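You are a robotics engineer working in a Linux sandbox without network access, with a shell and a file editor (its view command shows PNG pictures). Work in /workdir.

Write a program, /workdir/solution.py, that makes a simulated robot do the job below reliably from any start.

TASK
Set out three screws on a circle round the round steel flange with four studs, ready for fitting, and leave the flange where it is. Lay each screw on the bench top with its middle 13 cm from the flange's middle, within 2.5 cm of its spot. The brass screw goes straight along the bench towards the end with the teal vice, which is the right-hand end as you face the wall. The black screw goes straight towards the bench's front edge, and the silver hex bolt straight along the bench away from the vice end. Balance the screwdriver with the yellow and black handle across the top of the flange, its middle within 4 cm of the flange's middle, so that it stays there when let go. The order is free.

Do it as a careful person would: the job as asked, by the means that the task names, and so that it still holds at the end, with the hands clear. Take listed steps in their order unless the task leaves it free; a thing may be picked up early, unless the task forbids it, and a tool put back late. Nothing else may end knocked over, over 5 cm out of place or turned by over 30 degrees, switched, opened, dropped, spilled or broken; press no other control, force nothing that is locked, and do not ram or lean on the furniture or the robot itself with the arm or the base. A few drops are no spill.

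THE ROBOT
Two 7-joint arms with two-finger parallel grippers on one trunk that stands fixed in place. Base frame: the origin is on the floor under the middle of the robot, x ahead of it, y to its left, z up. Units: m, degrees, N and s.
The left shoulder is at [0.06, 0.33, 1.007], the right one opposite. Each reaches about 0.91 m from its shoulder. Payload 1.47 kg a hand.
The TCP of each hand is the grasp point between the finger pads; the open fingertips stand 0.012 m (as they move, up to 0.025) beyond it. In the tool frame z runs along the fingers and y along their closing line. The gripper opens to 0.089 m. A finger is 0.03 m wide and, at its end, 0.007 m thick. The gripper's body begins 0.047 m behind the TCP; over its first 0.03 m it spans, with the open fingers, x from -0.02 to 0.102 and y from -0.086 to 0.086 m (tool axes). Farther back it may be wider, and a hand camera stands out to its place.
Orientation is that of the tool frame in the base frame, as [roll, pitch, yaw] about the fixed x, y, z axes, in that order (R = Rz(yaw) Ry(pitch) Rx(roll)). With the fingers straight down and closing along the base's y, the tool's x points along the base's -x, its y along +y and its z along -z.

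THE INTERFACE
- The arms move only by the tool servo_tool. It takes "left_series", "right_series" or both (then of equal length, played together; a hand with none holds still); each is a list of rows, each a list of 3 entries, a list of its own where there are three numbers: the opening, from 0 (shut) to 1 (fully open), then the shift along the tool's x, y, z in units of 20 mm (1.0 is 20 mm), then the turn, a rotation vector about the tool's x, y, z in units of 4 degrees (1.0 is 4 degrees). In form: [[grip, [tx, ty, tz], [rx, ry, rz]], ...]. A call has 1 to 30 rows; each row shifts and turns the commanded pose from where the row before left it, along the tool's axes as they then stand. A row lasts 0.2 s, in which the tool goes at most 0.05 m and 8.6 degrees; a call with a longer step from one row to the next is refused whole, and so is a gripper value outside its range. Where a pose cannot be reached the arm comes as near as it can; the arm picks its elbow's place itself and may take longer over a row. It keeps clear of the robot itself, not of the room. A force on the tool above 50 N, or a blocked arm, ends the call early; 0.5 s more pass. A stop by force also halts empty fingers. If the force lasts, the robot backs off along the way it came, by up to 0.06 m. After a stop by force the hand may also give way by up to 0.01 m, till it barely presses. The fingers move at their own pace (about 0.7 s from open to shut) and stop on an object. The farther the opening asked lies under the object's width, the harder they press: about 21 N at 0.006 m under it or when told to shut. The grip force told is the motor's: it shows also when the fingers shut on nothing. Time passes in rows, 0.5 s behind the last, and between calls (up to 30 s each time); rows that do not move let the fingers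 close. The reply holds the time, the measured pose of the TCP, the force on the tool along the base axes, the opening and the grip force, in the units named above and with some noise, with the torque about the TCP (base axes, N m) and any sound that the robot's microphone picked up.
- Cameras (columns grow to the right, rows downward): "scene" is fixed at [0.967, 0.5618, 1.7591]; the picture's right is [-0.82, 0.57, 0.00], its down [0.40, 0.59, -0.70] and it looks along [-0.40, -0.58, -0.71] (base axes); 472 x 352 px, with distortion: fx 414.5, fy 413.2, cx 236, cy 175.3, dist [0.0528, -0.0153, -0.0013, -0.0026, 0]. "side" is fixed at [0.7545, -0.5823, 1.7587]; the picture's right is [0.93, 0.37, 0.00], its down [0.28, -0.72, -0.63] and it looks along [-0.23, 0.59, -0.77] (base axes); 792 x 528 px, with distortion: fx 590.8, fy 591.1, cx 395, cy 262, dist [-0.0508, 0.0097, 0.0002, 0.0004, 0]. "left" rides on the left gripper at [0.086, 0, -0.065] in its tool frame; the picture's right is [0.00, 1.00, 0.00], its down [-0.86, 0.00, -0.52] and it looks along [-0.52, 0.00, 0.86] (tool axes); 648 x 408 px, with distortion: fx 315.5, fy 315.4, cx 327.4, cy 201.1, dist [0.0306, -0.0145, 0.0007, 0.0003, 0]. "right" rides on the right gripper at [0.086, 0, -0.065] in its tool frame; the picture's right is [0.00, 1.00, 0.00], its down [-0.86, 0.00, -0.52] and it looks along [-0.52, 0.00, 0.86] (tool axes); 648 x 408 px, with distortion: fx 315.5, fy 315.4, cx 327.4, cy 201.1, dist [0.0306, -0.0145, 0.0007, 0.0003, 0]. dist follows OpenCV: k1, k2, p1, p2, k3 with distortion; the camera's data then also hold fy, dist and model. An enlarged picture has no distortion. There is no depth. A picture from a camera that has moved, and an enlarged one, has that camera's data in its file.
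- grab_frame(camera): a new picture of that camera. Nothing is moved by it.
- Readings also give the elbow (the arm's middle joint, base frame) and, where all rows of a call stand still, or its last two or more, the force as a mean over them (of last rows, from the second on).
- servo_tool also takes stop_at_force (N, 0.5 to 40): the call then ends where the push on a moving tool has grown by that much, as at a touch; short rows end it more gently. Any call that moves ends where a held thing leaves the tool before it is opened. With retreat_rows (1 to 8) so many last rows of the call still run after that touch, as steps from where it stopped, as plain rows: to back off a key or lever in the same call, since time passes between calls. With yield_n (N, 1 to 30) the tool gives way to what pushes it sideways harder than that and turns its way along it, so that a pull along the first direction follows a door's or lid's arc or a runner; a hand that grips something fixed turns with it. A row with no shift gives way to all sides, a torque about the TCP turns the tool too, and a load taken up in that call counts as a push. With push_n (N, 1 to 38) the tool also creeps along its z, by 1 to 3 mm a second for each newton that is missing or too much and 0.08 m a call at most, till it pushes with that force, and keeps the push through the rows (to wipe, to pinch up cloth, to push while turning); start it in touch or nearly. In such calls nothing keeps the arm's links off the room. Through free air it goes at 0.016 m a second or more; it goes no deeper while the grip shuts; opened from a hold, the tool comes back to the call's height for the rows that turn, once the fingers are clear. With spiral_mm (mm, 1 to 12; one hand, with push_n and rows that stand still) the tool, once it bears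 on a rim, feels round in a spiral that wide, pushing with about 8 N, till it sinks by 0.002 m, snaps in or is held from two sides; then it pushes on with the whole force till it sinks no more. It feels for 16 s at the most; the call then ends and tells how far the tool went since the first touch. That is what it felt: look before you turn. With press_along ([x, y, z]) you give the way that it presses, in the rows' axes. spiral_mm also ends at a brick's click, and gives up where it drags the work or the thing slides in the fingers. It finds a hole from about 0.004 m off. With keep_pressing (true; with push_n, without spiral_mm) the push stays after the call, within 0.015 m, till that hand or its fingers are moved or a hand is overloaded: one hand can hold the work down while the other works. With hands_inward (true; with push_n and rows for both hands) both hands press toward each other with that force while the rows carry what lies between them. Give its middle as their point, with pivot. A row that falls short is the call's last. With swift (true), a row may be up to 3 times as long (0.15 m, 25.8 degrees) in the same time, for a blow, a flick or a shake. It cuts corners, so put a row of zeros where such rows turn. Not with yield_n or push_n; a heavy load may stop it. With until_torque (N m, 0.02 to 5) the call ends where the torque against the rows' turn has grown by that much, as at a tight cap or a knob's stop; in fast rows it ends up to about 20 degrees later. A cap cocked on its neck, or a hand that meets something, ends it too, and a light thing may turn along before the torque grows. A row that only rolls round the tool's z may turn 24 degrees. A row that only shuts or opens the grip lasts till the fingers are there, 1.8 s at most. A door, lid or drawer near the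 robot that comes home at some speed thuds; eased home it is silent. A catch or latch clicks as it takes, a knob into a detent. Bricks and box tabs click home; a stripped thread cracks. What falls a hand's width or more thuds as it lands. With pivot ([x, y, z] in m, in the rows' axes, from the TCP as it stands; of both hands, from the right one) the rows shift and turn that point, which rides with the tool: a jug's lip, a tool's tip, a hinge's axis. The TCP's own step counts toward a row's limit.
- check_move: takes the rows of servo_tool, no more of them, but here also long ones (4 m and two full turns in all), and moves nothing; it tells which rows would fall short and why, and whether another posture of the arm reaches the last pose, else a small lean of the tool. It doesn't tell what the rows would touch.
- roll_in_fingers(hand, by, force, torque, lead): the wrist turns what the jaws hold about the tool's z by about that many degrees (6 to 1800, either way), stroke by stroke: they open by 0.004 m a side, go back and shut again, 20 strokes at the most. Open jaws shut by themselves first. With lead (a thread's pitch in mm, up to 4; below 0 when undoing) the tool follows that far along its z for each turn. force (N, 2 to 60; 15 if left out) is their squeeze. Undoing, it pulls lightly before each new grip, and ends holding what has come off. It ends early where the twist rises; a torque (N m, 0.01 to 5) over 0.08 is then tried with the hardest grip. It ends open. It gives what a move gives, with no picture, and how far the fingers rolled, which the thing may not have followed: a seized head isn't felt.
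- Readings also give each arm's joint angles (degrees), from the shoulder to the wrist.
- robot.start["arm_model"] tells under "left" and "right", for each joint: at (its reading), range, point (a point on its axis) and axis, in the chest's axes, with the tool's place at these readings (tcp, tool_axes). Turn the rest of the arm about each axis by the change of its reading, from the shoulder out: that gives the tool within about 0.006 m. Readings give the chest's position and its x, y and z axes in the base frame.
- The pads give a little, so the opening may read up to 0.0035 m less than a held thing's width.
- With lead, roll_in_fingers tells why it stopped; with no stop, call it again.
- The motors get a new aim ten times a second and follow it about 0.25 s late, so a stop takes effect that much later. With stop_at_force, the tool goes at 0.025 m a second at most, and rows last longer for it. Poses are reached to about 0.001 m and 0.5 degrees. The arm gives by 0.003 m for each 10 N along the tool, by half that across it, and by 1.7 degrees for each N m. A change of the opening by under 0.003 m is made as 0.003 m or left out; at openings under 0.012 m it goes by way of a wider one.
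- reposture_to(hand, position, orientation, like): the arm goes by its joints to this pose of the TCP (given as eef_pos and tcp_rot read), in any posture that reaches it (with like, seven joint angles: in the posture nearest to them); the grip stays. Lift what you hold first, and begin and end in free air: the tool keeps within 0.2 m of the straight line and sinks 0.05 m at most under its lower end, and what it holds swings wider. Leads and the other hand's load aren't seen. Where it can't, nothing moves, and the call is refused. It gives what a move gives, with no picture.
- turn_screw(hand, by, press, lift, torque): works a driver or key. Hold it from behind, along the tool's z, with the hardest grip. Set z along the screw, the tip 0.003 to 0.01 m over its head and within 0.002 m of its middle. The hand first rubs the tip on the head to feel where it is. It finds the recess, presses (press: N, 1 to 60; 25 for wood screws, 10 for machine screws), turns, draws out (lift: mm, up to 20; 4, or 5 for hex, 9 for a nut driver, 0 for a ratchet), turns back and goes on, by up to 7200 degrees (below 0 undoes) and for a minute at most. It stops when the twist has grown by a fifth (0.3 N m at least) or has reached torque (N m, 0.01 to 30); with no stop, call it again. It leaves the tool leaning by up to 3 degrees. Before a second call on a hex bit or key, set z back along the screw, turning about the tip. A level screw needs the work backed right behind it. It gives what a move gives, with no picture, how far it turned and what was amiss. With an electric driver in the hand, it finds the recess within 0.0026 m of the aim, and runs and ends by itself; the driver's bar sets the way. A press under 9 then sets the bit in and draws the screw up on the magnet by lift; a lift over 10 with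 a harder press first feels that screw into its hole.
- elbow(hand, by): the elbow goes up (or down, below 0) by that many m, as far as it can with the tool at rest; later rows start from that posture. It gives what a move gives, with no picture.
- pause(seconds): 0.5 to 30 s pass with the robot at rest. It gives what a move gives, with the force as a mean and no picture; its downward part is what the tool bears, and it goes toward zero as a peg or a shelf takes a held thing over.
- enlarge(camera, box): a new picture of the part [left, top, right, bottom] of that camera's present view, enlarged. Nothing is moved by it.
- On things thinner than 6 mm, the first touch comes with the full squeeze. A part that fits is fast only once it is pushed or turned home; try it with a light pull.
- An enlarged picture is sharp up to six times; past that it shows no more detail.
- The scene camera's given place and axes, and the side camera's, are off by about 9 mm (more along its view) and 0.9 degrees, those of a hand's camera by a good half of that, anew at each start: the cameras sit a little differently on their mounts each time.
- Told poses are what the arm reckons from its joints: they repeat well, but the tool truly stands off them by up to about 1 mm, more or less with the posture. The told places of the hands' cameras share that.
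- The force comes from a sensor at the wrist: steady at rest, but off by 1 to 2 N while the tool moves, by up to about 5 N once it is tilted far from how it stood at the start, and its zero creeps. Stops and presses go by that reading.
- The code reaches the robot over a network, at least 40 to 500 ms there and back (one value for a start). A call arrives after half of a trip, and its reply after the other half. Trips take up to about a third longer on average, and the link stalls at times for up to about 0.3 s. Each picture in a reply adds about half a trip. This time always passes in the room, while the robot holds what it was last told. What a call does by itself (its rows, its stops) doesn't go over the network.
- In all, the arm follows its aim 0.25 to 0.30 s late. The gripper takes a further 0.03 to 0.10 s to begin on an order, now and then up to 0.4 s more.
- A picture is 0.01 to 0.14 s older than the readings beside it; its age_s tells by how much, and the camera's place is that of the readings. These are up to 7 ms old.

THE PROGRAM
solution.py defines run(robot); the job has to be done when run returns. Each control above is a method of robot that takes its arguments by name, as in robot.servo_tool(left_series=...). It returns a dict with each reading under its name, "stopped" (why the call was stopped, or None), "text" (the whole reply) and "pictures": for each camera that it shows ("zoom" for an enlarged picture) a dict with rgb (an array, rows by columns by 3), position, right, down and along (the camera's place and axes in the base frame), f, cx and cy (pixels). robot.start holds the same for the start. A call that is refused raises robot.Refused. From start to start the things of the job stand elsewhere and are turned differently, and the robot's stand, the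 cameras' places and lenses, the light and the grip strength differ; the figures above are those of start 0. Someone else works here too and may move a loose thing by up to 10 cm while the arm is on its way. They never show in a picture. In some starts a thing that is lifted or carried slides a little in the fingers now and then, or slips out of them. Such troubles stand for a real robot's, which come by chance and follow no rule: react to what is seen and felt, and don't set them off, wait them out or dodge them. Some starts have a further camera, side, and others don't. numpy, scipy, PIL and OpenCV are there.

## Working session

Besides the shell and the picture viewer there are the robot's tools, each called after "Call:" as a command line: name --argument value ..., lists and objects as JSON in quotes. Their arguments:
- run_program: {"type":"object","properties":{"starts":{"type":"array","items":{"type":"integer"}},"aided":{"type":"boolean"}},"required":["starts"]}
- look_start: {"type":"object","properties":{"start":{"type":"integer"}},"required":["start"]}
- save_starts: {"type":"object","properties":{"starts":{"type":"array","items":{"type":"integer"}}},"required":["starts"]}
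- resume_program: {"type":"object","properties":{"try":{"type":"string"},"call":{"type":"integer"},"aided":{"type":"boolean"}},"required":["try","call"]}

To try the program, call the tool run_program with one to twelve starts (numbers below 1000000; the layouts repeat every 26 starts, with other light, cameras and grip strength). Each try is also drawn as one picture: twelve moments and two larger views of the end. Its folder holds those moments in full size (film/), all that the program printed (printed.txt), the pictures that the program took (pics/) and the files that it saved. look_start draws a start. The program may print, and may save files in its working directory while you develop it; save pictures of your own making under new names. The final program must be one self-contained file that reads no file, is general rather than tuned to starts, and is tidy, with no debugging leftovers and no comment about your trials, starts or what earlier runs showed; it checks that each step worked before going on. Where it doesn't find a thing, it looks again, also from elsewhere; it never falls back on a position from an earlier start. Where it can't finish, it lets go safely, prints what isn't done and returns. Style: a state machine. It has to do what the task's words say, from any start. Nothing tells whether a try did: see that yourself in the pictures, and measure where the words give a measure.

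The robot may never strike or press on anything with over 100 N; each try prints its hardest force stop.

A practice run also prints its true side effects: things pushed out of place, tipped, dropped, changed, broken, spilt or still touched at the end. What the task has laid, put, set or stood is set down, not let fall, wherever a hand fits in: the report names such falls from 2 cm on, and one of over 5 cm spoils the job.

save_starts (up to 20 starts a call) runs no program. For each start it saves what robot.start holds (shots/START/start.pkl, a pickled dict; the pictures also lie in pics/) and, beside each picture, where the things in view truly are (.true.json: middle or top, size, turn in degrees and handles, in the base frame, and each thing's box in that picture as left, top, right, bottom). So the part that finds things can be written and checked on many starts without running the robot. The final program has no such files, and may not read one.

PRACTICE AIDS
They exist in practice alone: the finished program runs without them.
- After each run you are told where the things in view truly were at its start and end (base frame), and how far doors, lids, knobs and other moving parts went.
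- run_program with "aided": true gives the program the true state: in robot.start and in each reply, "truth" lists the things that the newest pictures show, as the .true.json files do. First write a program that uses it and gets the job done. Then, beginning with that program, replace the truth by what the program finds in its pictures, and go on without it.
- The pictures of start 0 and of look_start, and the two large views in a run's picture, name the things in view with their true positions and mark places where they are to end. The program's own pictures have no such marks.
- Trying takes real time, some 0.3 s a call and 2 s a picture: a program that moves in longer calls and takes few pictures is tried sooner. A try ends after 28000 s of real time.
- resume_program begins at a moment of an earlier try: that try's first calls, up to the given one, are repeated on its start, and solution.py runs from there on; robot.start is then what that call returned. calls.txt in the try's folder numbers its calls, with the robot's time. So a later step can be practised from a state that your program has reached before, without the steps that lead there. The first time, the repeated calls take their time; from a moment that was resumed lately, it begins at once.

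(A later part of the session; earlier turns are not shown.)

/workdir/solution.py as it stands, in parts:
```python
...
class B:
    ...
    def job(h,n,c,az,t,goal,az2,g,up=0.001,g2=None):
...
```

View /workdir/tmp/a.png

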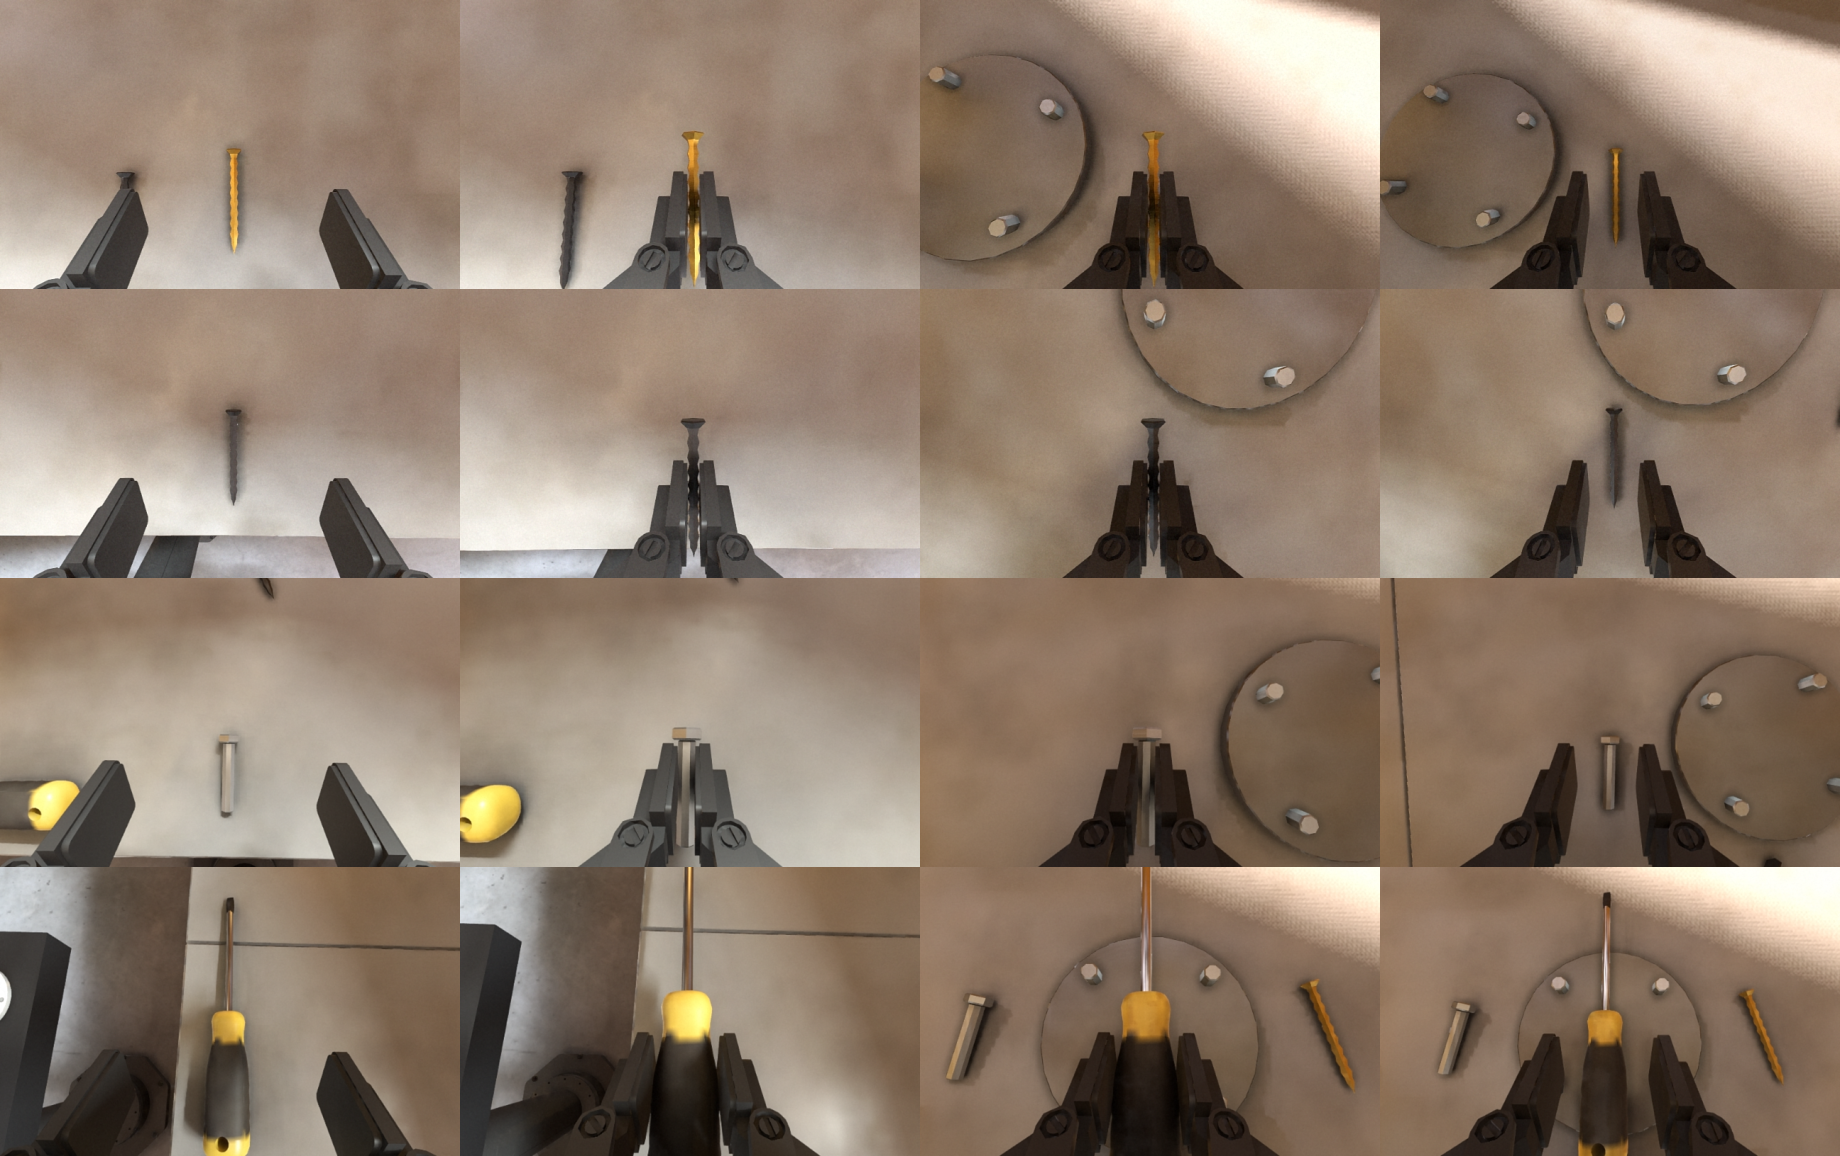

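```bash
mkdir -p /workdir/src && cd /workdir/src && cat > 1_head.py <<'E'
"""Sets out three screws round the flange and balances the screwdriver on top of it.

Lengths are in metres and angles in degrees, in the robot's base frame. A hand's pose is its TCP,
its heading (the way its camera side faces) and its tilt (how far the fingers lean that way).
"""
from dataclasses import dataclass

import cv2
import numpy as np
from scipy.spatial.transform import Rotation

UP = np.array([0.0, 0.0, 1.0])

# The job. Each screw's spot is given as a turn from the direction that faces the wall.
CIRCLE = 0.13
SPOT_TURN = {"brass screw": -90.0, "black screw": 180.0, "hex bolt": 90.0}
SPOT_TOLERANCE, DRIVER_TOLERANCE = 0.025, 0.04
DRIVER = "screwdriver"
DRIVER_LEAD = 0.016  # its middle lies this far past the flange's, to bring the heavy handle inboard

# The flange.
FLANGE_RADIUS, FLANGE_THICK = 0.0745, 0.016
STUD_CIRCLE, STUD_RADIUS, STUD_TOP = 0.058, 0.006, 0.030

# The gripper and the arm.
FULL_OPENING = 0.089
FINGER_HALF_WIDTH, FINGER_THICK = 0.016, 0.008
WRIST_BACK, WRIST_SIDE, ARM_SPAN = 0.247, 0.076, 0.634
CAMERA_AT, CAMERA_LEAN = np.array([0.086, 0.0, -0.065]), 31.0
TILTS = np.arange(0.0, 55.0, 5.0)

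# Heights over the bench.
CARRY, TRAVEL, OVERVIEW = 0.04, 0.14, 0.28


@dataclass(frozen=True)
class Kind:
    """The shape of a thing. Places on it are measured along its axis from its middle."""
    height: float     # of its axis over what it lies on
    grip_at: float
    held: tuple       # the range of openings that read when it is gripped
    openings: tuple   # for coming down over it, roomiest first
    release: float
    tip_gap: float    # left under the fingertips when they are shut
    outline: tuple    # (from, to, radius) of each part


SCREW = Kind(0.007, 0.0, (0.003, 0.017), (0.036, 0.028, 0.021, 0.016), 0.022, 0.0008, ((-0.036, 0.036, 0.007),))
BOLT = Kind(0.008, 0.0, (0.005, 0.020), (0.040, 0.030, 0.024, 0.020), 0.026, 0.0008, ((-0.023, 0.023, 0.008),))
TOOL = Kind(0.0155, -0.045, (0.022, 0.039), (0.060, 0.050, 0.043), 0.044, 0.003,
            ((-0.092, -0.012, 0.017), (0.0, 0.104, 0.004)))
KINDS = {"brass screw": SCREW, "black screw": SCREW, "hex bolt": BOLT, DRIVER: TOOL}


@dataclass
class Place:
    """Where a thing lies: its middle and the direction of its axis (a screwdriver's to the tip)."""
    xy: np.ndarray
    angle: float
    score: float = 0.0


def wrap(angle, period=360.0):
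    return (angle + period / 2) % period - period / 2


def unit(angle):
    angle = np.radians(angle)
    return np.stack([np.cos(angle), np.sin(angle)], -1)


def bearing(vector):
    return np.degrees(np.arctan2(vector[..., 1], vector[..., 0]))


def length(vector):
    return np.linalg.norm(vector, axis=-1)


def lifted(xy, z):
    z = np.broadcast_to(z, np.shape(xy)[:-1])
    return np.concatenate([xy, z[..., None]], -1)


def finger_direction(heading, tilt):
    tilt = np.radians(tilt)
    return lifted(unit(heading) * np.sin(tilt)[..., None], -np.cos(tilt))


def tool_axes(heading, tilt):
    x, z = finger_direction(heading, tilt + 90.0), finger_direction(heading, tilt)
    return np.column_stack([x, np.cross(z, x), z])


def tip_length(opening):
    """How far the fingertips stand beyond the TCP; they swing forward as they shut."""
    return np.interp(opening, [0.013, 0.027, 0.044, 0.067, 0.089], [0.0245, 0.0243, 0.0229, 0.0187, 0.0115])


def tip_depth(opening, tilt):
    """How far the lowest corner of a finger lies below the TCP."""
    tilt = np.radians(tilt)
    return tip_length(opening) * np.cos(tilt) + FINGER_HALF_WIDTH * np.sin(tilt)


def pinch_lead(kind, tilt):
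    """How far ahead of the TCP the tilted pads cross the axis of a thing that lies on the bench."""
    tilt = np.radians(np.maximum(tilt, 0.1))
    rise = kind.height - kind.tip_gap
    corner = tip_length(kind.held[0]) * np.sin(tilt) - FINGER_HALF_WIDTH * np.cos(tilt)
    ahead = np.minimum(rise / np.tan(tilt), 2 * FINGER_HALF_WIDTH * np.cos(tilt))
    return corner + (ahead - rise * np.tan(tilt)) / 2


def discs(kind, place):
    """A thing's footprint as rows of x, y and radius."""
    parts = [lifted(place.xy + np.linspace(a, b, 9)[:, None] * unit(place.angle), r) for a, b, r in kind.outline]
    return np.concatenate(parts)


def clearance(own, others):
    """The least gap between two sets of discs."""
    if not len(others):
        return np.inf
    gaps = length(own[:, None, :2] - others[None, :, :2]) - own[:, None, 2] - others[None, :, 2]
    return float(gaps.min())


def finger_discs(kind, place, opening):
    """The footprint of the two fingers where they straddle a thing."""
    along, across = unit(place.angle), unit(place.angle + 90.0)
    side = (opening + FINGER_THICK) / 2
    points = [place.xy + (kind.grip_at + s) * along + w * across
              for s in np.linspace(-0.02, 0.02, 7) for w in (-side, side)]
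    return lifted(np.array(points), FINGER_THICK / 2)
E
cat > 3_arm.py <<'E'


# ---------------------------------------------------------------- Moving

@dataclass
class Pose:
    tcp: np.ndarray
    heading: float
    tilt: float

    def raised(self, by):
        return Pose(self.tcp + by * UP, self.heading, self.tilt)

    def backed(self, by):
        return Pose(self.tcp - by * finger_direction(self.heading, self.tilt), self.heading, self.tilt)

    def backed_up_to(self, z):
        return self.backed(max(0.0, z - self.tcp[2]) / np.cos(np.radians(self.tilt)))


class Arm:
    """One arm, moved through poses by the servo's relative rows."""

    def __init__(self, robot, name):
        self.robot, self.name = robot, name
        model = robot.start["arm_model"][name]
        self.shoulder = np.add(robot.start["chest position"], model["point"][0])
        self.side = np.sign(self.shoulder[1])
        self.twist_sign = np.sign(model["axis"][6][2])
        self.grip = FULL_OPENING
        self.read(robot.start)

    def read(self, reply):
        tcp = np.array(reply[self.name + "_eef_pos"])
        self.axes = Rotation.from_euler("xyz", reply[self.name + "_tcp_rot"], degrees=True).as_matrix()
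        self.opening = reply[self.name + "_opening"]
        # The last joint cannot wrap round, so its reading tells which way the hand has been wound.
        wound = self.outward(tcp) + self.twist_sign * reply[self.name + "_joint angles"][6]
        heading = wound + wrap(bearing(self.axes[:, 1]) + 90.0 - wound)
        self.pose = Pose(tcp, heading, np.degrees(np.arctan2(self.axes[2, 0], -self.axes[2, 2])))

    def outward(self, tcp):
        return bearing(tcp - self.shoulder)

    def strain(self, tcp, heading, tilt):
        """How awkward poses are for this arm: near zero when easy, infinite when out of reach."""
        fingers = finger_direction(heading, tilt)
        wrist = tcp - WRIST_BACK * fingers - self.shoulder
        axial = np.sum(wrist * fingers, -1)
        span = np.hypot(axial, length(wrist - axial[..., None] * fingers) - WRIST_SIDE)
        room = np.minimum(length(wrist[..., :2]), length((tcp - self.shoulder)[..., :2]))
        twist = np.abs(wrap(heading - self.outward(tcp)))
        across = np.maximum(0.0, -self.side * tcp[..., 1])
        cost = (np.maximum(0.0, span - 0.58) / 0.03) ** 2 + (np.maximum(0.0, 0.24 - room) / 0.05) ** 2 \
            + (twist / 90.0) ** 2 + (across / 0.2) ** 2
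        return np.where((span > ARM_SPAN) | (room < 0.14) | (twist > 145.0) | (across > 0.3), np.inf, cost)

    def rows(self, poses, step, turn):
        """Rows along straight lines through the poses, bowed outward where a line nears the shoulder."""
        rows, start, tcp, axes = [], self.pose, self.pose.tcp, self.axes
        for end in poses:
            heading = self.outward(end.tcp) + wrap(end.heading - self.outward(end.tcp))
            end = Pose(end.tcp, heading, end.tilt)
            keep_off = min(0.3, *(length((p.tcp - self.shoulder)[:2]) for p in (start, end)))
            swing = np.hypot(end.heading - start.heading, end.tilt - start.tilt)
            count = max(1, int(np.ceil(max(length(end.tcp - start.tcp) / step, swing / turn))))
            for part in np.arange(1, count + 1) / count:
                point = start.tcp + part * (end.tcp - start.tcp)
                radial = (point - self.shoulder)[:2]
                point[:2] += radial * max(0.0, keep_off / length(radial) - 1.0)
                turned = tool_axes(start.heading + part * (end.heading - start.heading),
                                   start.tilt + part * (end.tilt - start.tilt))
                spin = Rotation.from_matrix(axes.T @ turned).as_rotvec()
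                pieces = int(max(length(point - tcp) / step, np.degrees(length(spin)) / turn) / 1.2) + 1
                for _ in range(pieces):
                    shift = axes.T @ (point - tcp) / pieces
                    rows.append([min(1.0, self.grip / FULL_OPENING), (shift / 0.02).tolist(),
                                 (np.degrees(spin) / pieces / 4.0).tolist()])
                    axes = axes @ Rotation.from_rotvec(spin / pieces).as_matrix()
                tcp = point
            start = end
        return rows

    def play(self, rows, **options):
        """Plays rows; returns why they were stopped, or None."""
        for first in range(0, len(rows), 30):
            reply = self.robot.servo_tool(**{self.name + "_series": rows[first:first + 30]}, **options)
            self.read(reply)
            if reply["stopped"]:
                return reply["stopped"]
        return None

    def move(self, *poses, step=0.04, turn=7.0):
        """Moves through the poses; tells whether the hand got to the last one."""
        stopped = self.play(self.rows(poses, step, turn))
        return not stopped and self.is_at(poses[-1])

    def is_at(self, pose):
        turned = Rotation.from_matrix(self.axes.T @ tool_axes(pose.heading, pose.tilt)).magnitude()
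        return length(self.pose.tcp - pose.tcp) < 0.006 and np.degrees(turned) < 3.0

    def feel_down(self, pose, force=3.0):
        """Creeps down to the pose; tells whether the hand met something on the way."""
        return self.play(self.rows([pose], 0.002, 2.0), stop_at_force=force) is not None

    def set_grip(self, opening):
        self.grip = opening
        self.play([[min(1.0, opening / FULL_OPENING), [0, 0, 0], [0, 0, 0]]] * 2)

    def can_follow(self, *poses):
        rows = self.rows(poses, 0.3, 45.0)
        try:
            return "fall short" not in self.robot.check_move(**{self.name + "_series": rows})["text"]
        except self.robot.Refused:
            return False

    def route(self, pose, safe):
        """The poses that lead to a pose without passing lower than the safe height."""
        if length(pose.tcp - self.pose.tcp) < 0.05 and abs(wrap(pose.heading - self.pose.heading)) < 30.0:
            return [pose]
        via = [self.pose.backed_up_to(safe)] if self.pose.tcp[2] < safe else []
        return via + ([pose.backed_up_to(safe)] if pose.tcp[2] < safe else []) + [pose]

    def post(self, ahead, outward):
        """A high pose in front of the shoulder, with the camera looking straight down."""
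        return Pose(self.shoulder + [ahead, self.side * outward, 0.21], 0.0, CAMERA_LEAN)

    def viewpoint(self, point, distance):
        """The cost and pose of the easiest view of a point, which then shows just clear of the fingers."""
        views = []
        for tilt in np.arange(1.0, 70.0, 5.0):
            heading = self.outward(point)
            sight = finger_direction(heading, tilt - CAMERA_LEAN + 5.0)
            tcp = point - distance * sight - tool_axes(heading, tilt) @ CAMERA_AT
            cost = self.strain(tcp, heading, tilt) + ((tilt - 26.0) / 15.0) ** 2
            views.append((float(cost), Pose(tcp, heading, tilt)))
        return min(views, key=lambda view: view[0])
E
cat > 4_plan.py <<'E'


# ---------------------------------------------------------------- Planning

@dataclass
class Transfer:
    """One pick and one set-down. A hold is a hand, a facing (0 or 180 to the thing's axis) and a tilt."""
    name: str
    arm: Arm
    facing: float
    tilt: float
    target: Place
    final: bool

    def pose(self, place, support):
        """The pose of the hand that holds the thing as it lies at a place."""
        kind, heading = KINDS[self.name], place.angle + self.facing
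        xy = place.xy + kind.grip_at * unit(place.angle) - pinch_lead(kind, self.tilt) * unit(heading)
        return Pose(lifted(xy, support + kind.tip_gap + tip_depth(kind.held[0], self.tilt)), heading, self.tilt)


class Planner:
    """Chooses the hand, its tilt and, where no single hold serves both ends, a stop on the bench."""

    def __init__(self, arms, world):
        self.arms, self.world = arms, world

    def hold_costs(self, name, place):
        """The cost of each hold on a thing at a place, indexed by hand, facing and tilt."""
        kind = KINDS[name]
        heading = place.angle + np.array([[0.0], [180.0]]) + np.zeros_like(TILTS)
        xy = place.xy + kind.grip_at * unit(place.angle) - pinch_lead(kind, TILTS)[:, None] * unit(heading)
        tcp = lifted(xy, self.world.bench.z + CARRY + tip_depth(kind.held[0], TILTS))
        lean = ((TILTS - 15.0) / 30.0) ** 2
        return np.array([arm.strain(tcp, heading, TILTS) + lean for arm in self.arms])

    def room(self, name, place, obstacles):
        """The gap that a thing and the fingers that release it have at a place."""
        kind = KINDS[name]
        return clearance(np.concatenate([discs(kind, place), finger_discs(kind, place, kind.release)]), obstacles)

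    def goals(self, name):
        """The ways in which a thing may finally lie, each with a cost."""
        world = self.world
        if name == DRIVER:
            # It has to pass between the studs.
            turns = [(world.flange.angle + quarter + skew, (skew / 7.0) ** 2)
                     for quarter in (0, 90, 180, 270) for skew in (-7, 0, 7)]
            return [(Place(world.flange.xy + DRIVER_LEAD * unit(a), a), cost) for a, cost in turns]
        obstacles = world.obstacles(name)
        places = [Place(world.spot(name), world.bench.angle + a) for a in range(0, 360, 10)]
        rooms = [self.room(name, place, obstacles) for place in places]
        return [(place, (max(0.0, 0.03 - room) / 0.015) ** 2) for place, room in zip(places, rooms) if room > 0.004]

    def stops(self, name):
        """Free places on the bench where a thing can be put down to be taken afresh."""
        world, bench = self.world, self.world.bench
        spots = lifted(np.array([world.spot(other) for other in SPOT_TURN if other != name]), 0.03)
        obstacles = np.concatenate([world.obstacles(name), spots])
        here, there = bench.along(world.things[name].xy), bench.along(world.flange.xy)
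        for along in np.arange(min(here, there) - 0.25, max(here, there) + 0.25, 0.05):
            for depth in (0.10, 0.14, 0.18, 0.23, 0.28, 0.34):
                for angle in range(0, 360, 30):
                    place = Place(bench.point(along, depth), bench.angle + angle)
                    room = self.room(name, place, obstacles)
                    edge = bench.depth(discs(KINDS[name], place)[:, :2]).min()
                    if room > 0.012 and edge > 0.03:
                        yield place, (max(0.0, 0.05 - room) / 0.025) ** 2 + (max(0.0, 0.09 - edge) / 0.04) ** 2

    def options(self, name, targets, final):
        """Transfers from where a thing lies to the targets, cheapest first."""
        picks = self.hold_costs(name, self.world.things[name])
        found = []
        for place, extra in targets:
            costs = picks + self.hold_costs(name, place) + extra
            for hand, facing in np.ndindex(costs.shape[:2]):
                tilt = np.argmin(costs[hand, facing])
                if np.isfinite(costs[hand, facing, tilt]):
                    transfer = Transfer(name, self.arms[hand], 180.0 * facing, TILTS[tilt], place, final)
                    found.append((costs[hand, facing, tilt], transfer))
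        return sorted(found, key=lambda option: option[0])

    def transfers(self, name, stop_cost):
        """The next transfers that bring a thing to its goal or a step nearer, best first."""
        goals = self.goals(name)
        if not goals:
            return []
        options = self.options(name, goals, True)
        if not options or options[0][0] > stop_cost:
            ending = np.min([self.hold_costs(name, place) + cost for place, cost in goals], axis=0)
            stops = [(place, cost + stop_cost + np.min(self.hold_costs(name, place) + ending))
                     for place, cost in self.stops(name)]
            options = sorted(options + self.options(name, stops, False), key=lambda option: option[0])
        return [transfer for _, transfer in options]

    def asides(self, name):
        """Transfers that only move a thing out of the way."""
        return [transfer for _, transfer in self.options(name, list(self.stops(name)), False)]
E
cat > ../tmp/plantest.py <<'E'
import sys,pickle,json,glob,time
src=''.join(open('/workdir/src/'+f).read() for f in ('1_head.py','3_arm.py','4_plan.py'))
exec(src)
class Bench:
    def __init__(s,z,angle,edge): s.z,s.angle,s.edge=z,angle,edge
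    def depth(s,xy): return xy@unit(s.angle)-s.edge
    def along(s,xy): return xy@unit(s.angle+90)
    def point(s,a,d): return a*unit(s.angle+90)+(d+s.edge)*unit(s.angle)
class W:
    def spot(s,n): return s.flange.xy+CIRCLE*unit(s.bench.angle+SPOT_TURN[n])
    def obstacles(s,n): return np.concatenate([discs(KINDS[k],p) for k,p in s.things.items() if k!=n]+[lifted(s.flange.xy[None],FLANGE_RADIUS)])
class R: pass
for st in range(26):
    r=R(); r.start=pickle.load(open(f'/workdir/shots/{st}/start.pkl','rb'))
    th=json.load(open(f'/workdir/shots/{st}/pics/000_scene.true.json'))['things']
    w=W(); w.things={}
    for t in th:
        if 'workbench' in t['name']: a=wrap(t['yaw']+180); w.bench=Bench(0.94,a,np.array(t['top'][:2])@unit(a)-0.335)
        if 'flange' in t['name']: w.flange=Place(np.array(t['centre'][:2]),t['yaw'])
        for k in KINDS:
            if k in t['name']: w.things[k]=Place(np.array(t['centre'][:2]),t['yaw'])
    arms=[Arm(r,'left'),Arm(r,'right')]; P=Planner(arms,w); out=[]; t0=time.time()
    for n in KINDS:
        s=''
        for leg in range(3):
            ts=P.transfers(n,4.0)
            if not ts: s+='NONE'; break
            t=ts[0]; c=(P.hold_costs(n,w.things[n])+P.hold_costs(n,t.target))[arms.index(t.arm),int(t.facing>0),int(t.tilt/5)]
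            s+=f"{t.arm.name[0]}{t.tilt:.0f}({c:.1f})"+('' if t.final else f"@{t.target.xy.round(2)}>")
            w.things[n]=t.target
            if t.final: break
        out.append(s)
    print(st,' | '.join(out),f'{time.time()-t0:.1f}s',[round(a.pose.heading) for a in arms])
E
python3 ../tmp/plantest.py
```

```text
0 r50(3.1) | r35(1.0) | l45(2.2) | l45(4.3) 0.5s [-180, 180]
1 r35(1.0) | r20(0.2) | l35(1.3) | l45(2.5) 0.0s [-180, 180]
2 r15(0.0) | r15(0.1) | l30(0.7) | l15(1.0)@[0.57 0.04]>r15(0.4) 0.7s [-180, -180]
3 r25(0.2) | r15(0.2) | r35(2.3) | l25(0.3)@[0.7  0.03]>r20(0.2) 0.6s [-180, 180]
4 r15(0.0) | r15(0.1) | l20(0.2) | l50(4.2) 0.6s [-180, -180]
5 r35(1.1) | r25(0.6) | l25(0.2) | l35(1.4) 0.0s [-180, 180]
6 r40(2.0) | r30(0.6) | l40(1.6) | l45(4.8) 0.5s [-180, 180]
7 l15(0.5) | l0(1.7) | l10(0.3) | l15(0.3) 0.0s [-180, 180]
8 r20(0.1) | r15(0.1) | l30(0.8) | l45(4.3) 0.5s [-180, 180]
9 r40(1.4) | r25(0.3) | l35(1.1) | l50(4.4) 0.4s [-180, 180]
10 r15(0.0) | r15(0.2) | l25(0.3) | l30(0.9)@[0.6  0.02]>r15(0.1) 0.5s [-180, 180]
11 r35(0.9) | r15(0.2) | r40(2.3) | l15(1.0)@[0.64 0.  ]>r30(0.6) 0.6s [-180, 180]
12 r15(0.0) | r15(0.0) | l15(0.1) | l35(1.7) 0.0s [-180, -180]
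13 r30(0.5) | r25(1.0) | l15(0.0) | l35(1.2) 0.0s [-180, 180]
14 r15(0.0) | r15(0.2) | r15(0.3) | NONE 0.6s [-180, -180]
15 r45(3.2) | l15(0.9) | l20(0.1) | l25(0.3) 0.0s [-180, 180]
16 r25(0.3) | r15(0.2) | r35(1.1) | l15(0.8)@[0.61 0.04]>r20(0.6) 0.6s [-180, -180]
17 r15(0.0) | r15(0.1) | l15(0.1) | l20(0.6) 0.0s [-180, 180]
18 r15(0.0) | r15(0.1) | l15(0.1) | l15(0.1) 0.0s [-180, 180]
19 l15(0.5) | l15(0.4) | l10(0.2) | l15(0.1) 0.0s [180, -180]
20 r40(1.8) | l15(1.1) | l15(0.1) | l40(4.8) 0.5s [-180, 180]
21 r20(0.1) | r15(0.1) | l25(0.3) | l45(2.8) 0.0s [-180, 180]
22 r25(0.3) | r15(0.2) | r30(0.7) | l15(0.5)@[0.61 0.04]>r20(0.5) 0.5s [-180, 180]
23 r35(1.2) | r20(0.2) | l40(1.8) | l15(0.8)@[0.52 0.06]>r40(2.2) 0.6s [-180, 180]
24 r15(0.0) | r15(0.1) | l15(0.1) | l25(0.9) 0.0s [-180, 180]
25 r15(0.0) | r15(0.3) | l15(0.0) | l15(0.4) 0.0s [-180, 180]
```

```bash
cd /workdir/src && python3 - <<'E'
def sub(f,pairs):
    s=open(f).read()
    for a,b in pairs:
        assert s.count(a)==1,(f,a,s.count(a))
        s=s.replace(a,b)
    open(f,'w').write(s)
sub('1_head.py',[
('''its heading (the way its camera side faces) and its tilt (how far the fingers lean that way).''',
 '''its heading (the way its camera side faces), its tilt (how far the fingers lean that way) and its
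roll (how far they lean to the left of it).'''),
('TILTS = np.arange(0.0, 55.0, 5.0)','TILTS, ROLLS = np.arange(0.0, 55.0, 5.0), np.array([0.0, 10.0, -10.0, 20.0, -20.0, 30.0, -30.0])'),
('''    height: float     # of its axis over what it lies on
''','''    height: float     # of its axis over what it lies on
    width: float      # where it is gripped
'''),
('''    outline: tuple ''','''    most_roll: float
    outline: tuple '''),
('''SCREW = Kind(0.007, 0.0, (0.003, 0.017), (0.036, 0.028, 0.021, 0.016), 0.022, 0.0008, ((-0.036, 0.036, 0.007),))
BOLT = Kind(0.008, 0.0, (0.005, 0.020), (0.040, 0.030, 0.024, 0.020), 0.026, 0.0008, ((-0.023, 0.023, 0.008),))
TOOL = Kind(0.0155, -0.045, (0.022, 0.039), (0.060, 0.050, 0.043), 0.044, 0.003,
''','''SCREW = Kind(0.007, 0.008, 0.0, (0.003, 0.017), (0.036, 0.028, 0.021, 0.016), 0.020, 0.0008, 20.0,
             ((-0.036, 0.036, 0.007),))
BOLT = Kind(0.008, 0.010, 0.0, (0.005, 0.020), (0.040, 0.030, 0.024, 0.020), 0.024, 0.0008, 20.0,
            ((-0.023, 0.023, 0.008),))
TOOL = Kind(0.0155, 0.033, -0.045, (0.022, 0.039), (0.060, 0.050, 0.043), 0.044, 0.002, 30.0,
'''),
('''def finger_direction(heading, tilt):
    tilt = np.radians(tilt)
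    return lifted(unit(heading) * np.sin(tilt)[..., None], -np.cos(tilt))


def tool_axes(heading, tilt):
    x, z = finger_direction(heading, tilt + 90.0), finger_direction(heading, tilt)
''','''def finger_direction(heading, tilt, roll=0.0):
    tilt, roll = np.radians(tilt), np.radians(roll)
    level = unit(heading) * np.sin(tilt)[..., None] + unit(heading + 90.0) * (np.cos(tilt) * np.sin(roll))[..., None]
    return lifted(level, -np.cos(tilt) * np.cos(roll))


def tool_axes(heading, tilt, roll=0.0):
    x, z = finger_direction(heading, tilt + 90.0, roll), finger_direction(heading, tilt, roll)
'''),
('''def tip_depth(opening, tilt):
    """How far the lowest corner of a finger lies below the TCP."""
    tilt = np.radians(tilt)
    return tip_length(opening) * np.cos(tilt) + FINGER_HALF_WIDTH * np.sin(tilt)
''','''def tip_depth(opening, tilt, roll):
    """How far the lowest corner of a finger lies below the TCP."""
    tilt, roll = np.radians(tilt), np.radians(np.abs(roll))
    upright = tip_length(opening) * np.cos(tilt) + FINGER_HALF_WIDTH * np.sin(tilt)
    return upright * np.cos(roll) + (opening / 2 + FINGER_THICK) * np.sin(roll)
'''),
('tip_length(kind.held[0]) * np.sin','tip_length(kind.width) * np.sin'),
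('''def discs(kind''','''def holding_tcp(kind, place, support, heading, tilt, roll):
    """Where the TCP is when the hand holds a thing that lies at a place."""
    height = kind.tip_gap + tip_depth(kind.width, tilt, roll)
    aside = (height - kind.height) * np.tan(np.radians(roll))
    xy = place.xy + kind.grip_at * unit(place.angle) \\
        - pinch_lead(kind, tilt)[..., None] * unit(heading) - aside[..., None] * unit(heading + 90.0)
    return lifted(xy, support + height)


def discs(kind'''),
])
sub('3_arm.py',[
('''    tilt: float

    def raised(self, by):
        return Pose(self.tcp + by * UP, self.heading, self.tilt)

    def backed(self, by):
        return Pose(self.tcp - by * finger_direction(self.heading, self.tilt), self.heading, self.tilt)

    def backed_up_to(self, z):
        return self.backed(max(0.0, z - self.tcp[2]) / np.cos(np.radians(self.tilt)))
''','''    tilt: float
    roll: float = 0.0

    @property
    def angles(self):
        return np.array([self.heading, self.tilt, self.roll])

    def raised(self, by):
        """Higher by so much, with a thing below still midway between the fingers."""
        down = finger_direction(self.heading, 0.0, self.roll)
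        return Pose(self.tcp + by * down / down[2], *self.angles)

    def backed_up_to(self, z):
        """Drawn back along the fingers till the TCP is at least that high."""
        fingers = finger_direction(*self.angles)
        return Pose(self.tcp + max(0.0, z - self.tcp[2]) * fingers / fingers[2], *self.angles)
'''),
('''        heading = wound + wrap(bearing(self.axes[:, 1]) + 90.0 - wound)
        self.pose = Pose(tcp, heading, np.degrees(np.arctan2(self.axes[2, 0], -self.axes[2, 2])))
''','''        heading = wound + wrap(bearing(self.axes[:, 1]) + 90.0 - wound)
        tilt = np.degrees(np.arctan2(self.axes[2, 0], -self.axes[2, 2]))
        self.pose = Pose(tcp, heading, tilt, -np.degrees(np.arcsin(self.axes[2, 1])))
'''),
('def strain(self, tcp, heading, tilt):','def strain(self, tcp, heading, tilt, roll=0.0):'),
('fingers = finger_direction(heading, tilt)\n','fingers = finger_direction(heading, tilt, roll)\n'),
('end = Pose(end.tcp, heading, end.tilt)','end = Pose(end.tcp, heading, end.tilt, end.roll)'),
('swing = np.hypot(end.heading - start.heading, end.tilt - start.tilt)','swing = length(end.angles - start.angles)'),
('''tool_axes(start.heading + part * (end.heading - start.heading),
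                                   start.tilt + part * (end.tilt - start.tilt))''','tool_axes(*(start.angles + part * (end.angles - start.angles)))'),
('tool_axes(pose.heading, pose.tilt)','tool_axes(*pose.angles)'),
])
sub('4_plan.py',[
('A hold is a hand, a facing (0 or 180 to the thing\'s axis) and a tilt.','The hand faces along the thing\'s axis (0) or against it (180).'),
('''    tilt: float
    target''','''    tilt: float
    roll: float
    target'''),
('''        kind, heading = KINDS[self.name], place.angle + self.facing
        xy = place.xy + kind.grip_at * unit(place.angle) - pinch_lead(kind, self.tilt) * unit(heading)
        return Pose(lifted(xy, support + kind.tip_gap + tip_depth(kind.held[0], self.tilt)), heading, self.tilt)
''','''        angles = place.angle + self.facing, self.tilt, self.roll
        return Pose(holding_tcp(KINDS[self.name], place, support, *angles), *angles)
'''),
('indexed by hand, facing and tilt.','indexed by hand, facing, tilt and roll.'),
('''        heading = place.angle + np.array([[0.0], [180.0]]) + np.zeros_like(TILTS)
        xy = place.xy + kind.grip_at * unit(place.angle) - pinch_lead(kind, TILTS)[:, None] * unit(heading)
        tcp = lifted(xy, self.world.bench.z + CARRY + tip_depth(kind.held[0], TILTS))
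        lean = ((TILTS - 15.0) / 30.0) ** 2
        return np.array([arm.strain(tcp, heading, TILTS) + lean for arm in self.arms])
''','''        heading, tilt, roll = np.meshgrid([place.angle, place.angle + 180.0], TILTS, ROLLS, indexing="ij")
        tcp = holding_tcp(kind, place, self.world.bench.z + CARRY, heading, tilt, roll)
        lean = ((tilt - 15.0) / 30.0) ** 2 + np.where(np.abs(roll) > kind.most_roll, np.inf, np.abs(roll) / 5.0)
        return np.array([arm.strain(tcp, heading, tilt, roll) + lean for arm in self.arms])
'''),
('''                tilt = np.argmin(costs[hand, facing])
                if np.isfinite(costs[hand, facing, tilt]):
                    transfer = Transfer(name, self.arms[hand], 180.0 * facing, TILTS[tilt], place, final)
                    found.append((costs[hand, facing, tilt], transfer))
''','''                tilt, roll = np.unravel_index(np.argmin(costs[hand, facing]), costs.shape[2:])
                if np.isfinite(costs[hand, facing, tilt, roll]):
                    transfer = Transfer(name, self.arms[hand], 180.0 * facing, TILTS[tilt], ROLLS[roll], place, final)
                    found.append((costs[hand, facing, tilt, roll], transfer))
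'''),
])
sub('../tmp/plantest.py',[("int(t.tilt/5)]","int(t.tilt/5),list(ROLLS).index(t.roll)]"),('{t.tilt:.0f}(','{t.tilt:.0f}/{t.roll:.0f}(')])
exec(open('1_head.py').read())
R=tool_axes(30.,20.,15.); print(np.linalg.det(R), bearing(R[:,1])+90, np.degrees(np.arctan2(R[2,0],-R[2,2])), np.degrees(np.arcsin(R[2,1])))
E
python3 ../tmp/plantest.py | sed -n '1p;4p;7p;15p;24p'
```

```text
1.0000000000000004 29.999999999999993 20.0 -14.999999999999998
0 r50/0(3.1) | r35/0(1.2) | l45/0(2.3) | l45/0(4.3) 0.8s [-180, 180]
3 r25/0(0.2) | r15/0(0.2) | r35/0(2.3) | l25/0(0.3)@[0.7  0.03]>r20/0(0.2) 1.0s [-180, 180]
6 r40/0(2.0) | r30/0(0.6) | l40/0(1.6) | l45/0(4.8) 0.9s [-180, 180]
14 r15/0(0.0) | r15/0(0.2) | r15/0(0.3) | r20/-30(14.1) 1.0s [-180, -180]
23 r35/0(1.2) | r20/0(0.2) | l40/0(1.8) | l15/0(0.8)@[0.52 0.06]>r40/0(2.2) 0.9s [-180, 180]
```

```bash
cd /workdir/src && cat > 5_job.py <<'E'


# ---------------------------------------------------------------- The job

class World:
    """What is known of the bench and the things on it."""

    def __init__(self):
        self.bench = None
        self.flange = None  # its angle points midway between two studs
        self.things = {}
        self.clutter = np.zeros((0, 3))

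    def spot(self, name):
        return self.flange.xy + CIRCLE * unit(self.bench.angle + SPOT_TURN[name])

    def on_flange(self, name, place):
        grip = place.xy + KINDS[name].grip_at * unit(place.angle)
        return length(grip - self.flange.xy) < FLANGE_RADIUS

    def support(self, name, place):
        return self.bench.z + FLANGE_THICK * self.on_flange(name, place)

    def miss(self, name):
        """How far a thing lies from its goal, as a share of what is allowed."""
        place = self.things[name]
        if name != DRIVER:
            return length(place.xy - self.spot(name)) / SPOT_TOLERANCE
        return length(place.xy - self.flange.xy) / DRIVER_TOLERANCE if self.on_flange(name, place) else np.inf

    def obstacles(self, name):
        """Discs for all that is in the way of a thing, with their heights in a fourth column."""
        parts = [lifted(self.clutter, CLUTTER_HEIGHT), np.array([[*self.flange.xy, FLANGE_RADIUS, STUD_TOP]])]
        for other, place in self.things.items():
            if other != name:
                top = self.support(other, place) - self.bench.z + 2 * KINDS[other].height
                parts.append(lifted(discs(KINDS[other], place), top))
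        return np.concatenate(parts)


class Job:
    """The state machine: each state is a method that returns the next one."""

    def __init__(self, robot):
        self.arms = [Arm(robot, "left"), Arm(robot, "right")]
        self.eyes = Eyes(robot)
        self.world = World()
        self.planner = Planner(self.arms, self.world)
        self.transfer = None
        self.tries = dict.fromkeys(KINDS, 0)
        self.laid = dict.fromkeys(KINDS, 0)
        self.views = []

    def run(self):
        state = self.prepare
        for _ in range(MOST_STEPS):
            state = state()
            if state is None:
                return

    def park(self, arm):
        post = arm.post(*PARK)
        if not arm.is_at(post):
            arm.move(*arm.route(post, self.world.bench.z + TRAVEL))

    def travel(self, arm, pose):
        for other in self.arms:
            if other is not arm:
                self.park(other)
        arm.grip = FULL_OPENING
        return arm.move(*arm.route(pose, self.world.bench.z + TRAVEL))

    def view_of(self, xy, distance):
        point = lifted(xy, self.world.bench.z)
        views = [(*arm.viewpoint(point, distance), arm) for arm in self.arms]
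        views = [(cost + arm.is_at(arm.post(*PARK)), pose, arm) for cost, pose, arm in views]
        cost, pose, arm = min(views, key=lambda view: view[0])
        self.travel(arm, pose)
        return self.eyes.look(arm.name)

    def prepare(self):
        for arm in self.arms:
            arm.move(arm.post(*REACH_IN))
            self.eyes.look(arm.name)
            arm.move(arm.post(*PARK))
            self.eyes.look(arm.name)
        self.eyes.look("scene")
        self.eyes.fill(self.world)
        return self.inspect

    def inspect(self):
        self.view_of(self.world.flange.xy, OVERVIEW)
        self.eyes.fill(self.world)
        return self.choose

    def choose(self):
        world = self.world
        for name in KINDS:
            if world.miss(name) > (0.55 if name != DRIVER else 0.75) and self.tries[name] < 8:
                for transfer in self.planner.transfers(name, 4.0)[:12]:
                    if self.reachable(transfer):
                        self.transfer = transfer
                        return self.approach
                    print("  not reachable", transfer.arm.name, transfer.facing, transfer.tilt, transfer.roll)
        return self.finish

    def hover(self, transfer):
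        place = self.world.things[transfer.name]
        hold = transfer.pose(place, self.world.support(transfer.name, place))
        return hold.raised(CARRY).backed_up_to(hold.tcp[2] + HOVER)

    def reachable(self, transfer):
        world, arm, name = self.world, transfer.arm, transfer.name
        for other in self.arms:
            if other is not arm:
                self.park(other)
        start = transfer.pose(world.things[name], world.bench.z)
        end = transfer.pose(transfer.target, world.bench.z)
        return arm.can_follow(*arm.route(self.hover(transfer), world.bench.z + TRAVEL),
                              start, start.raised(CARRY), end.raised(CARRY), end)

    def approach(self):
        transfer, world = self.transfer, self.world
        self.tries[transfer.name] += 1
        expected = world.things[transfer.name]
        if not self.travel(transfer.arm, self.hover(transfer)):
            print("  hover not reached")
        self.eyes.look(transfer.arm.name)
        self.eyes.fill(world)
        place = world.things[transfer.name]
        if length(place.xy - expected.xy) > 0.02 or abs(wrap(place.angle - expected.angle)) > 15:
            return self.choose
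        return self.grasp

    def grasp(self):
        transfer, world = self.transfer, self.world
        arm, name = transfer.arm, transfer.name
        kind, place = KINDS[name], world.things[name]
        obstacles, support = world.obstacles(name), world.support(name, place)
        roomy = [w for w in kind.openings if clearance(finger_discs(kind, place, w), obstacles) > 0.004]
        stages = [roomy[0] if roomy else kind.openings[-1]] + ([kind.width + 0.005] if transfer.roll else [])
        hold = transfer.pose(place, support)
        arm.grip = stages[0]
        arm.move(hold.raised(CARRY))
        for opening in stages:
            arm.set_grip(opening)
            touched = arm.feel_down(hold.raised(-0.02))
            depth = tip_depth(opening, transfer.tilt, transfer.roll)
            print("  touch", touched, round(arm.pose.tcp[2] - depth - support, 4))
        arm.move(arm.pose.raised(kind.tip_gap + max(0.0, tip_depth(kind.width, transfer.tilt, transfer.roll) - depth)))
        arm.set_grip(0.0)
        print("  opening", arm.opening)
        return self.carry if self.holding() else self.let_go

    def holding(self):
        least, most = KINDS[self.transfer.name].held
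        return least < self.transfer.arm.opening < most

    def carry(self):
        transfer, world = self.transfer, self.world
        arm = transfer.arm
        over = transfer.pose(transfer.target, world.bench.z).raised(CARRY)
        arrived = arm.move(arm.pose.raised(CARRY), step=0.012) and arm.move(over, step=0.025, turn=5.0)
        print("  carried", arrived, arm.opening)
        if not self.holding():
            return self.let_go
        self.eyes.look(arm.name)
        return self.set_down

    def set_down(self):
        transfer, world = self.transfer, self.world
        arm = transfer.arm
        down = transfer.pose(transfer.target, world.support(transfer.name, transfer.target))
        touched = arm.feel_down(down.raised(-0.012))
        print("  set down", touched, round(arm.pose.tcp[2] - down.tcp[2], 4), arm.opening)
        return self.let_go

    def let_go(self):
        arm = self.transfer.arm
        arm.set_grip(max(arm.opening, KINDS[self.transfer.name].release))
        arm.move(arm.pose.raised(CARRY), step=0.015)
        return self.inspect

    def finish(self):
        for arm in self.arms:
            self.park(arm)
        self.eyes.look("scene")
        print({name: round(float(self.world.miss(name)), 2) for name in KINDS})


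def run(robot):
    Job(robot).run()
E
cat > 2_stub.py <<'E'
HOVER=0.075; CLUTTER_HEIGHT=0.08; MOST_STEPS=200; PARK=(0.32,0.16); REACH_IN=(0.5,-0.08)
import pickle
class Bench:
    def __init__(s,z,angle,edge): s.z,s.angle,s.edge=z,angle,edge
    def depth(s,xy): return xy@unit(s.angle)-s.edge
    def along(s,xy): return xy@unit(s.angle+90)
    def point(s,a,d): return a*unit(s.angle+90)+(d+s.edge)*unit(s.angle)
class Eyes:
    def __init__(s,robot): s.robot=robot; s.truth={t['name']:t for t in robot.start['truth']}
    def look(s,cam):
        r=s.robot.grab_frame(camera=cam)
        for t in r['truth']: s.truth[t['name']]=t
    def fill(s,w):
        for t in s.truth.values():
            if 'workbench' in t['name']: a=wrap(t['yaw']+180); w.bench=Bench(0.94,a,np.array(t['top'][:2])@unit(a)-0.335)
            if 'flange' in t['name']: w.flange=Place(np.array(t['centre'][:2]),t['yaw'])
            for k in KINDS:
                if k in t['name']: w.things[k]=Place(np.array(t['centre'][:2]),t['yaw'])
E
cat > 9_dev.py <<'E'

# ---- development only
import pickle as _pk
class _Spy:
    def __init__(s,r): s._r=r; s.start=r.start; s.Refused=r.Refused; s.log=[]; s.truth={}; s.last=r.start; s.low=9; s.n=0; s.note(r.start,'start')
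    def note(s,r,what):
        for t in r.get('truth',[]):
            if 'centre' not in t: continue
            o=s.truth.get(t['name'])
            if o and (np.linalg.norm(np.subtract(o['centre'],t['centre']))>0.004 or abs(wrap(o.get('yaw',0)-t.get('yaw',0)))>4):
                print('      truth',what,t['name'][-11:],o['centre'],'->',t['centre'],t.get('yaw'),t.get('tilt'))
            s.truth[t['name']]=t
    def __getattr__(s,k):
        f=getattr(s._r,k)
        def g(**a):
            r=f(**a); s.n+=1
            if 't' in r:
                s.last=r; s.low=min(s.low,r['left_elbow'][2],r['right_elbow'][2])
            if r.get('stopped') and 'as much as was asked' not in r['stopped']: print('      STOPPED',r['stopped'])
            if k=='check_move' and 'short' in r['text']: print('      check:',r['text'][:260])
            if k=='servo_tool':
                extra=[l for l in r['text'].split('\n') if not l.startswith(('t:','left_','right_','chest','left joints','right joints','stopped in'))]
                if extra: print('      text:',extra)
            s.note(r,k)
            if r.get('pictures'):
                c=list(r['pictures'])[0]; p=dict(r['pictures'][c]); p['rgb']=cv2.imencode('.png',p['rgb'])[1]
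                s.log.append(dict(n=s.n,cam=c,pic=p,truth=r.get('truth'),known=dict(s.truth),state=_STATE[0],
                    read={k:v for k,v in s.last.items() if k.startswith(('left_','right_'))}))
            return r
        return g
_STATE=['']
def _trace(name):
    f=getattr(Job,name)
    def g(self):
        _STATE[0]=name; t=self.transfer; extra=''
        if name=='approach': extra=f"{t.name} {t.arm.name} facing {t.facing} tilt {t.tilt} roll {t.roll} -> {t.target.xy.round(3)} {t.target.angle:.0f} final {t.final}"
        if name in ('set_down','carry'): extra=f"q {_SPY[0].last[t.arm.name+'_joint angles']} elbow {_SPY[0].last[t.arm.name+'_elbow']}"
        print(f"[{_SPY[0].last['t']:.0f}s #{_SPY[0].n}] {name} {extra}")
        return f(self)
    setattr(Job,name,g)
for _n in ('prepare','find_bench','survey','search','inspect','choose','approach','grasp','carry','aim','set_down','let_go','recover','finish'):
    if hasattr(Job,_n): _trace(_n)
_SPY=[None]; _run=run
def run(robot):
    _SPY[0]=_Spy(robot)
    try: _run(_SPY[0])
    finally:
        print('lowest elbow',_SPY[0].low)
        _pk.dump(_SPY[0].log,open('log.pkl','wb'))
E
cat 1_head.py 2_stub.py 3_arm.py 4_plan.py 5_job.py 9_dev.py > ../solution.py
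```

```text
(no output)
```

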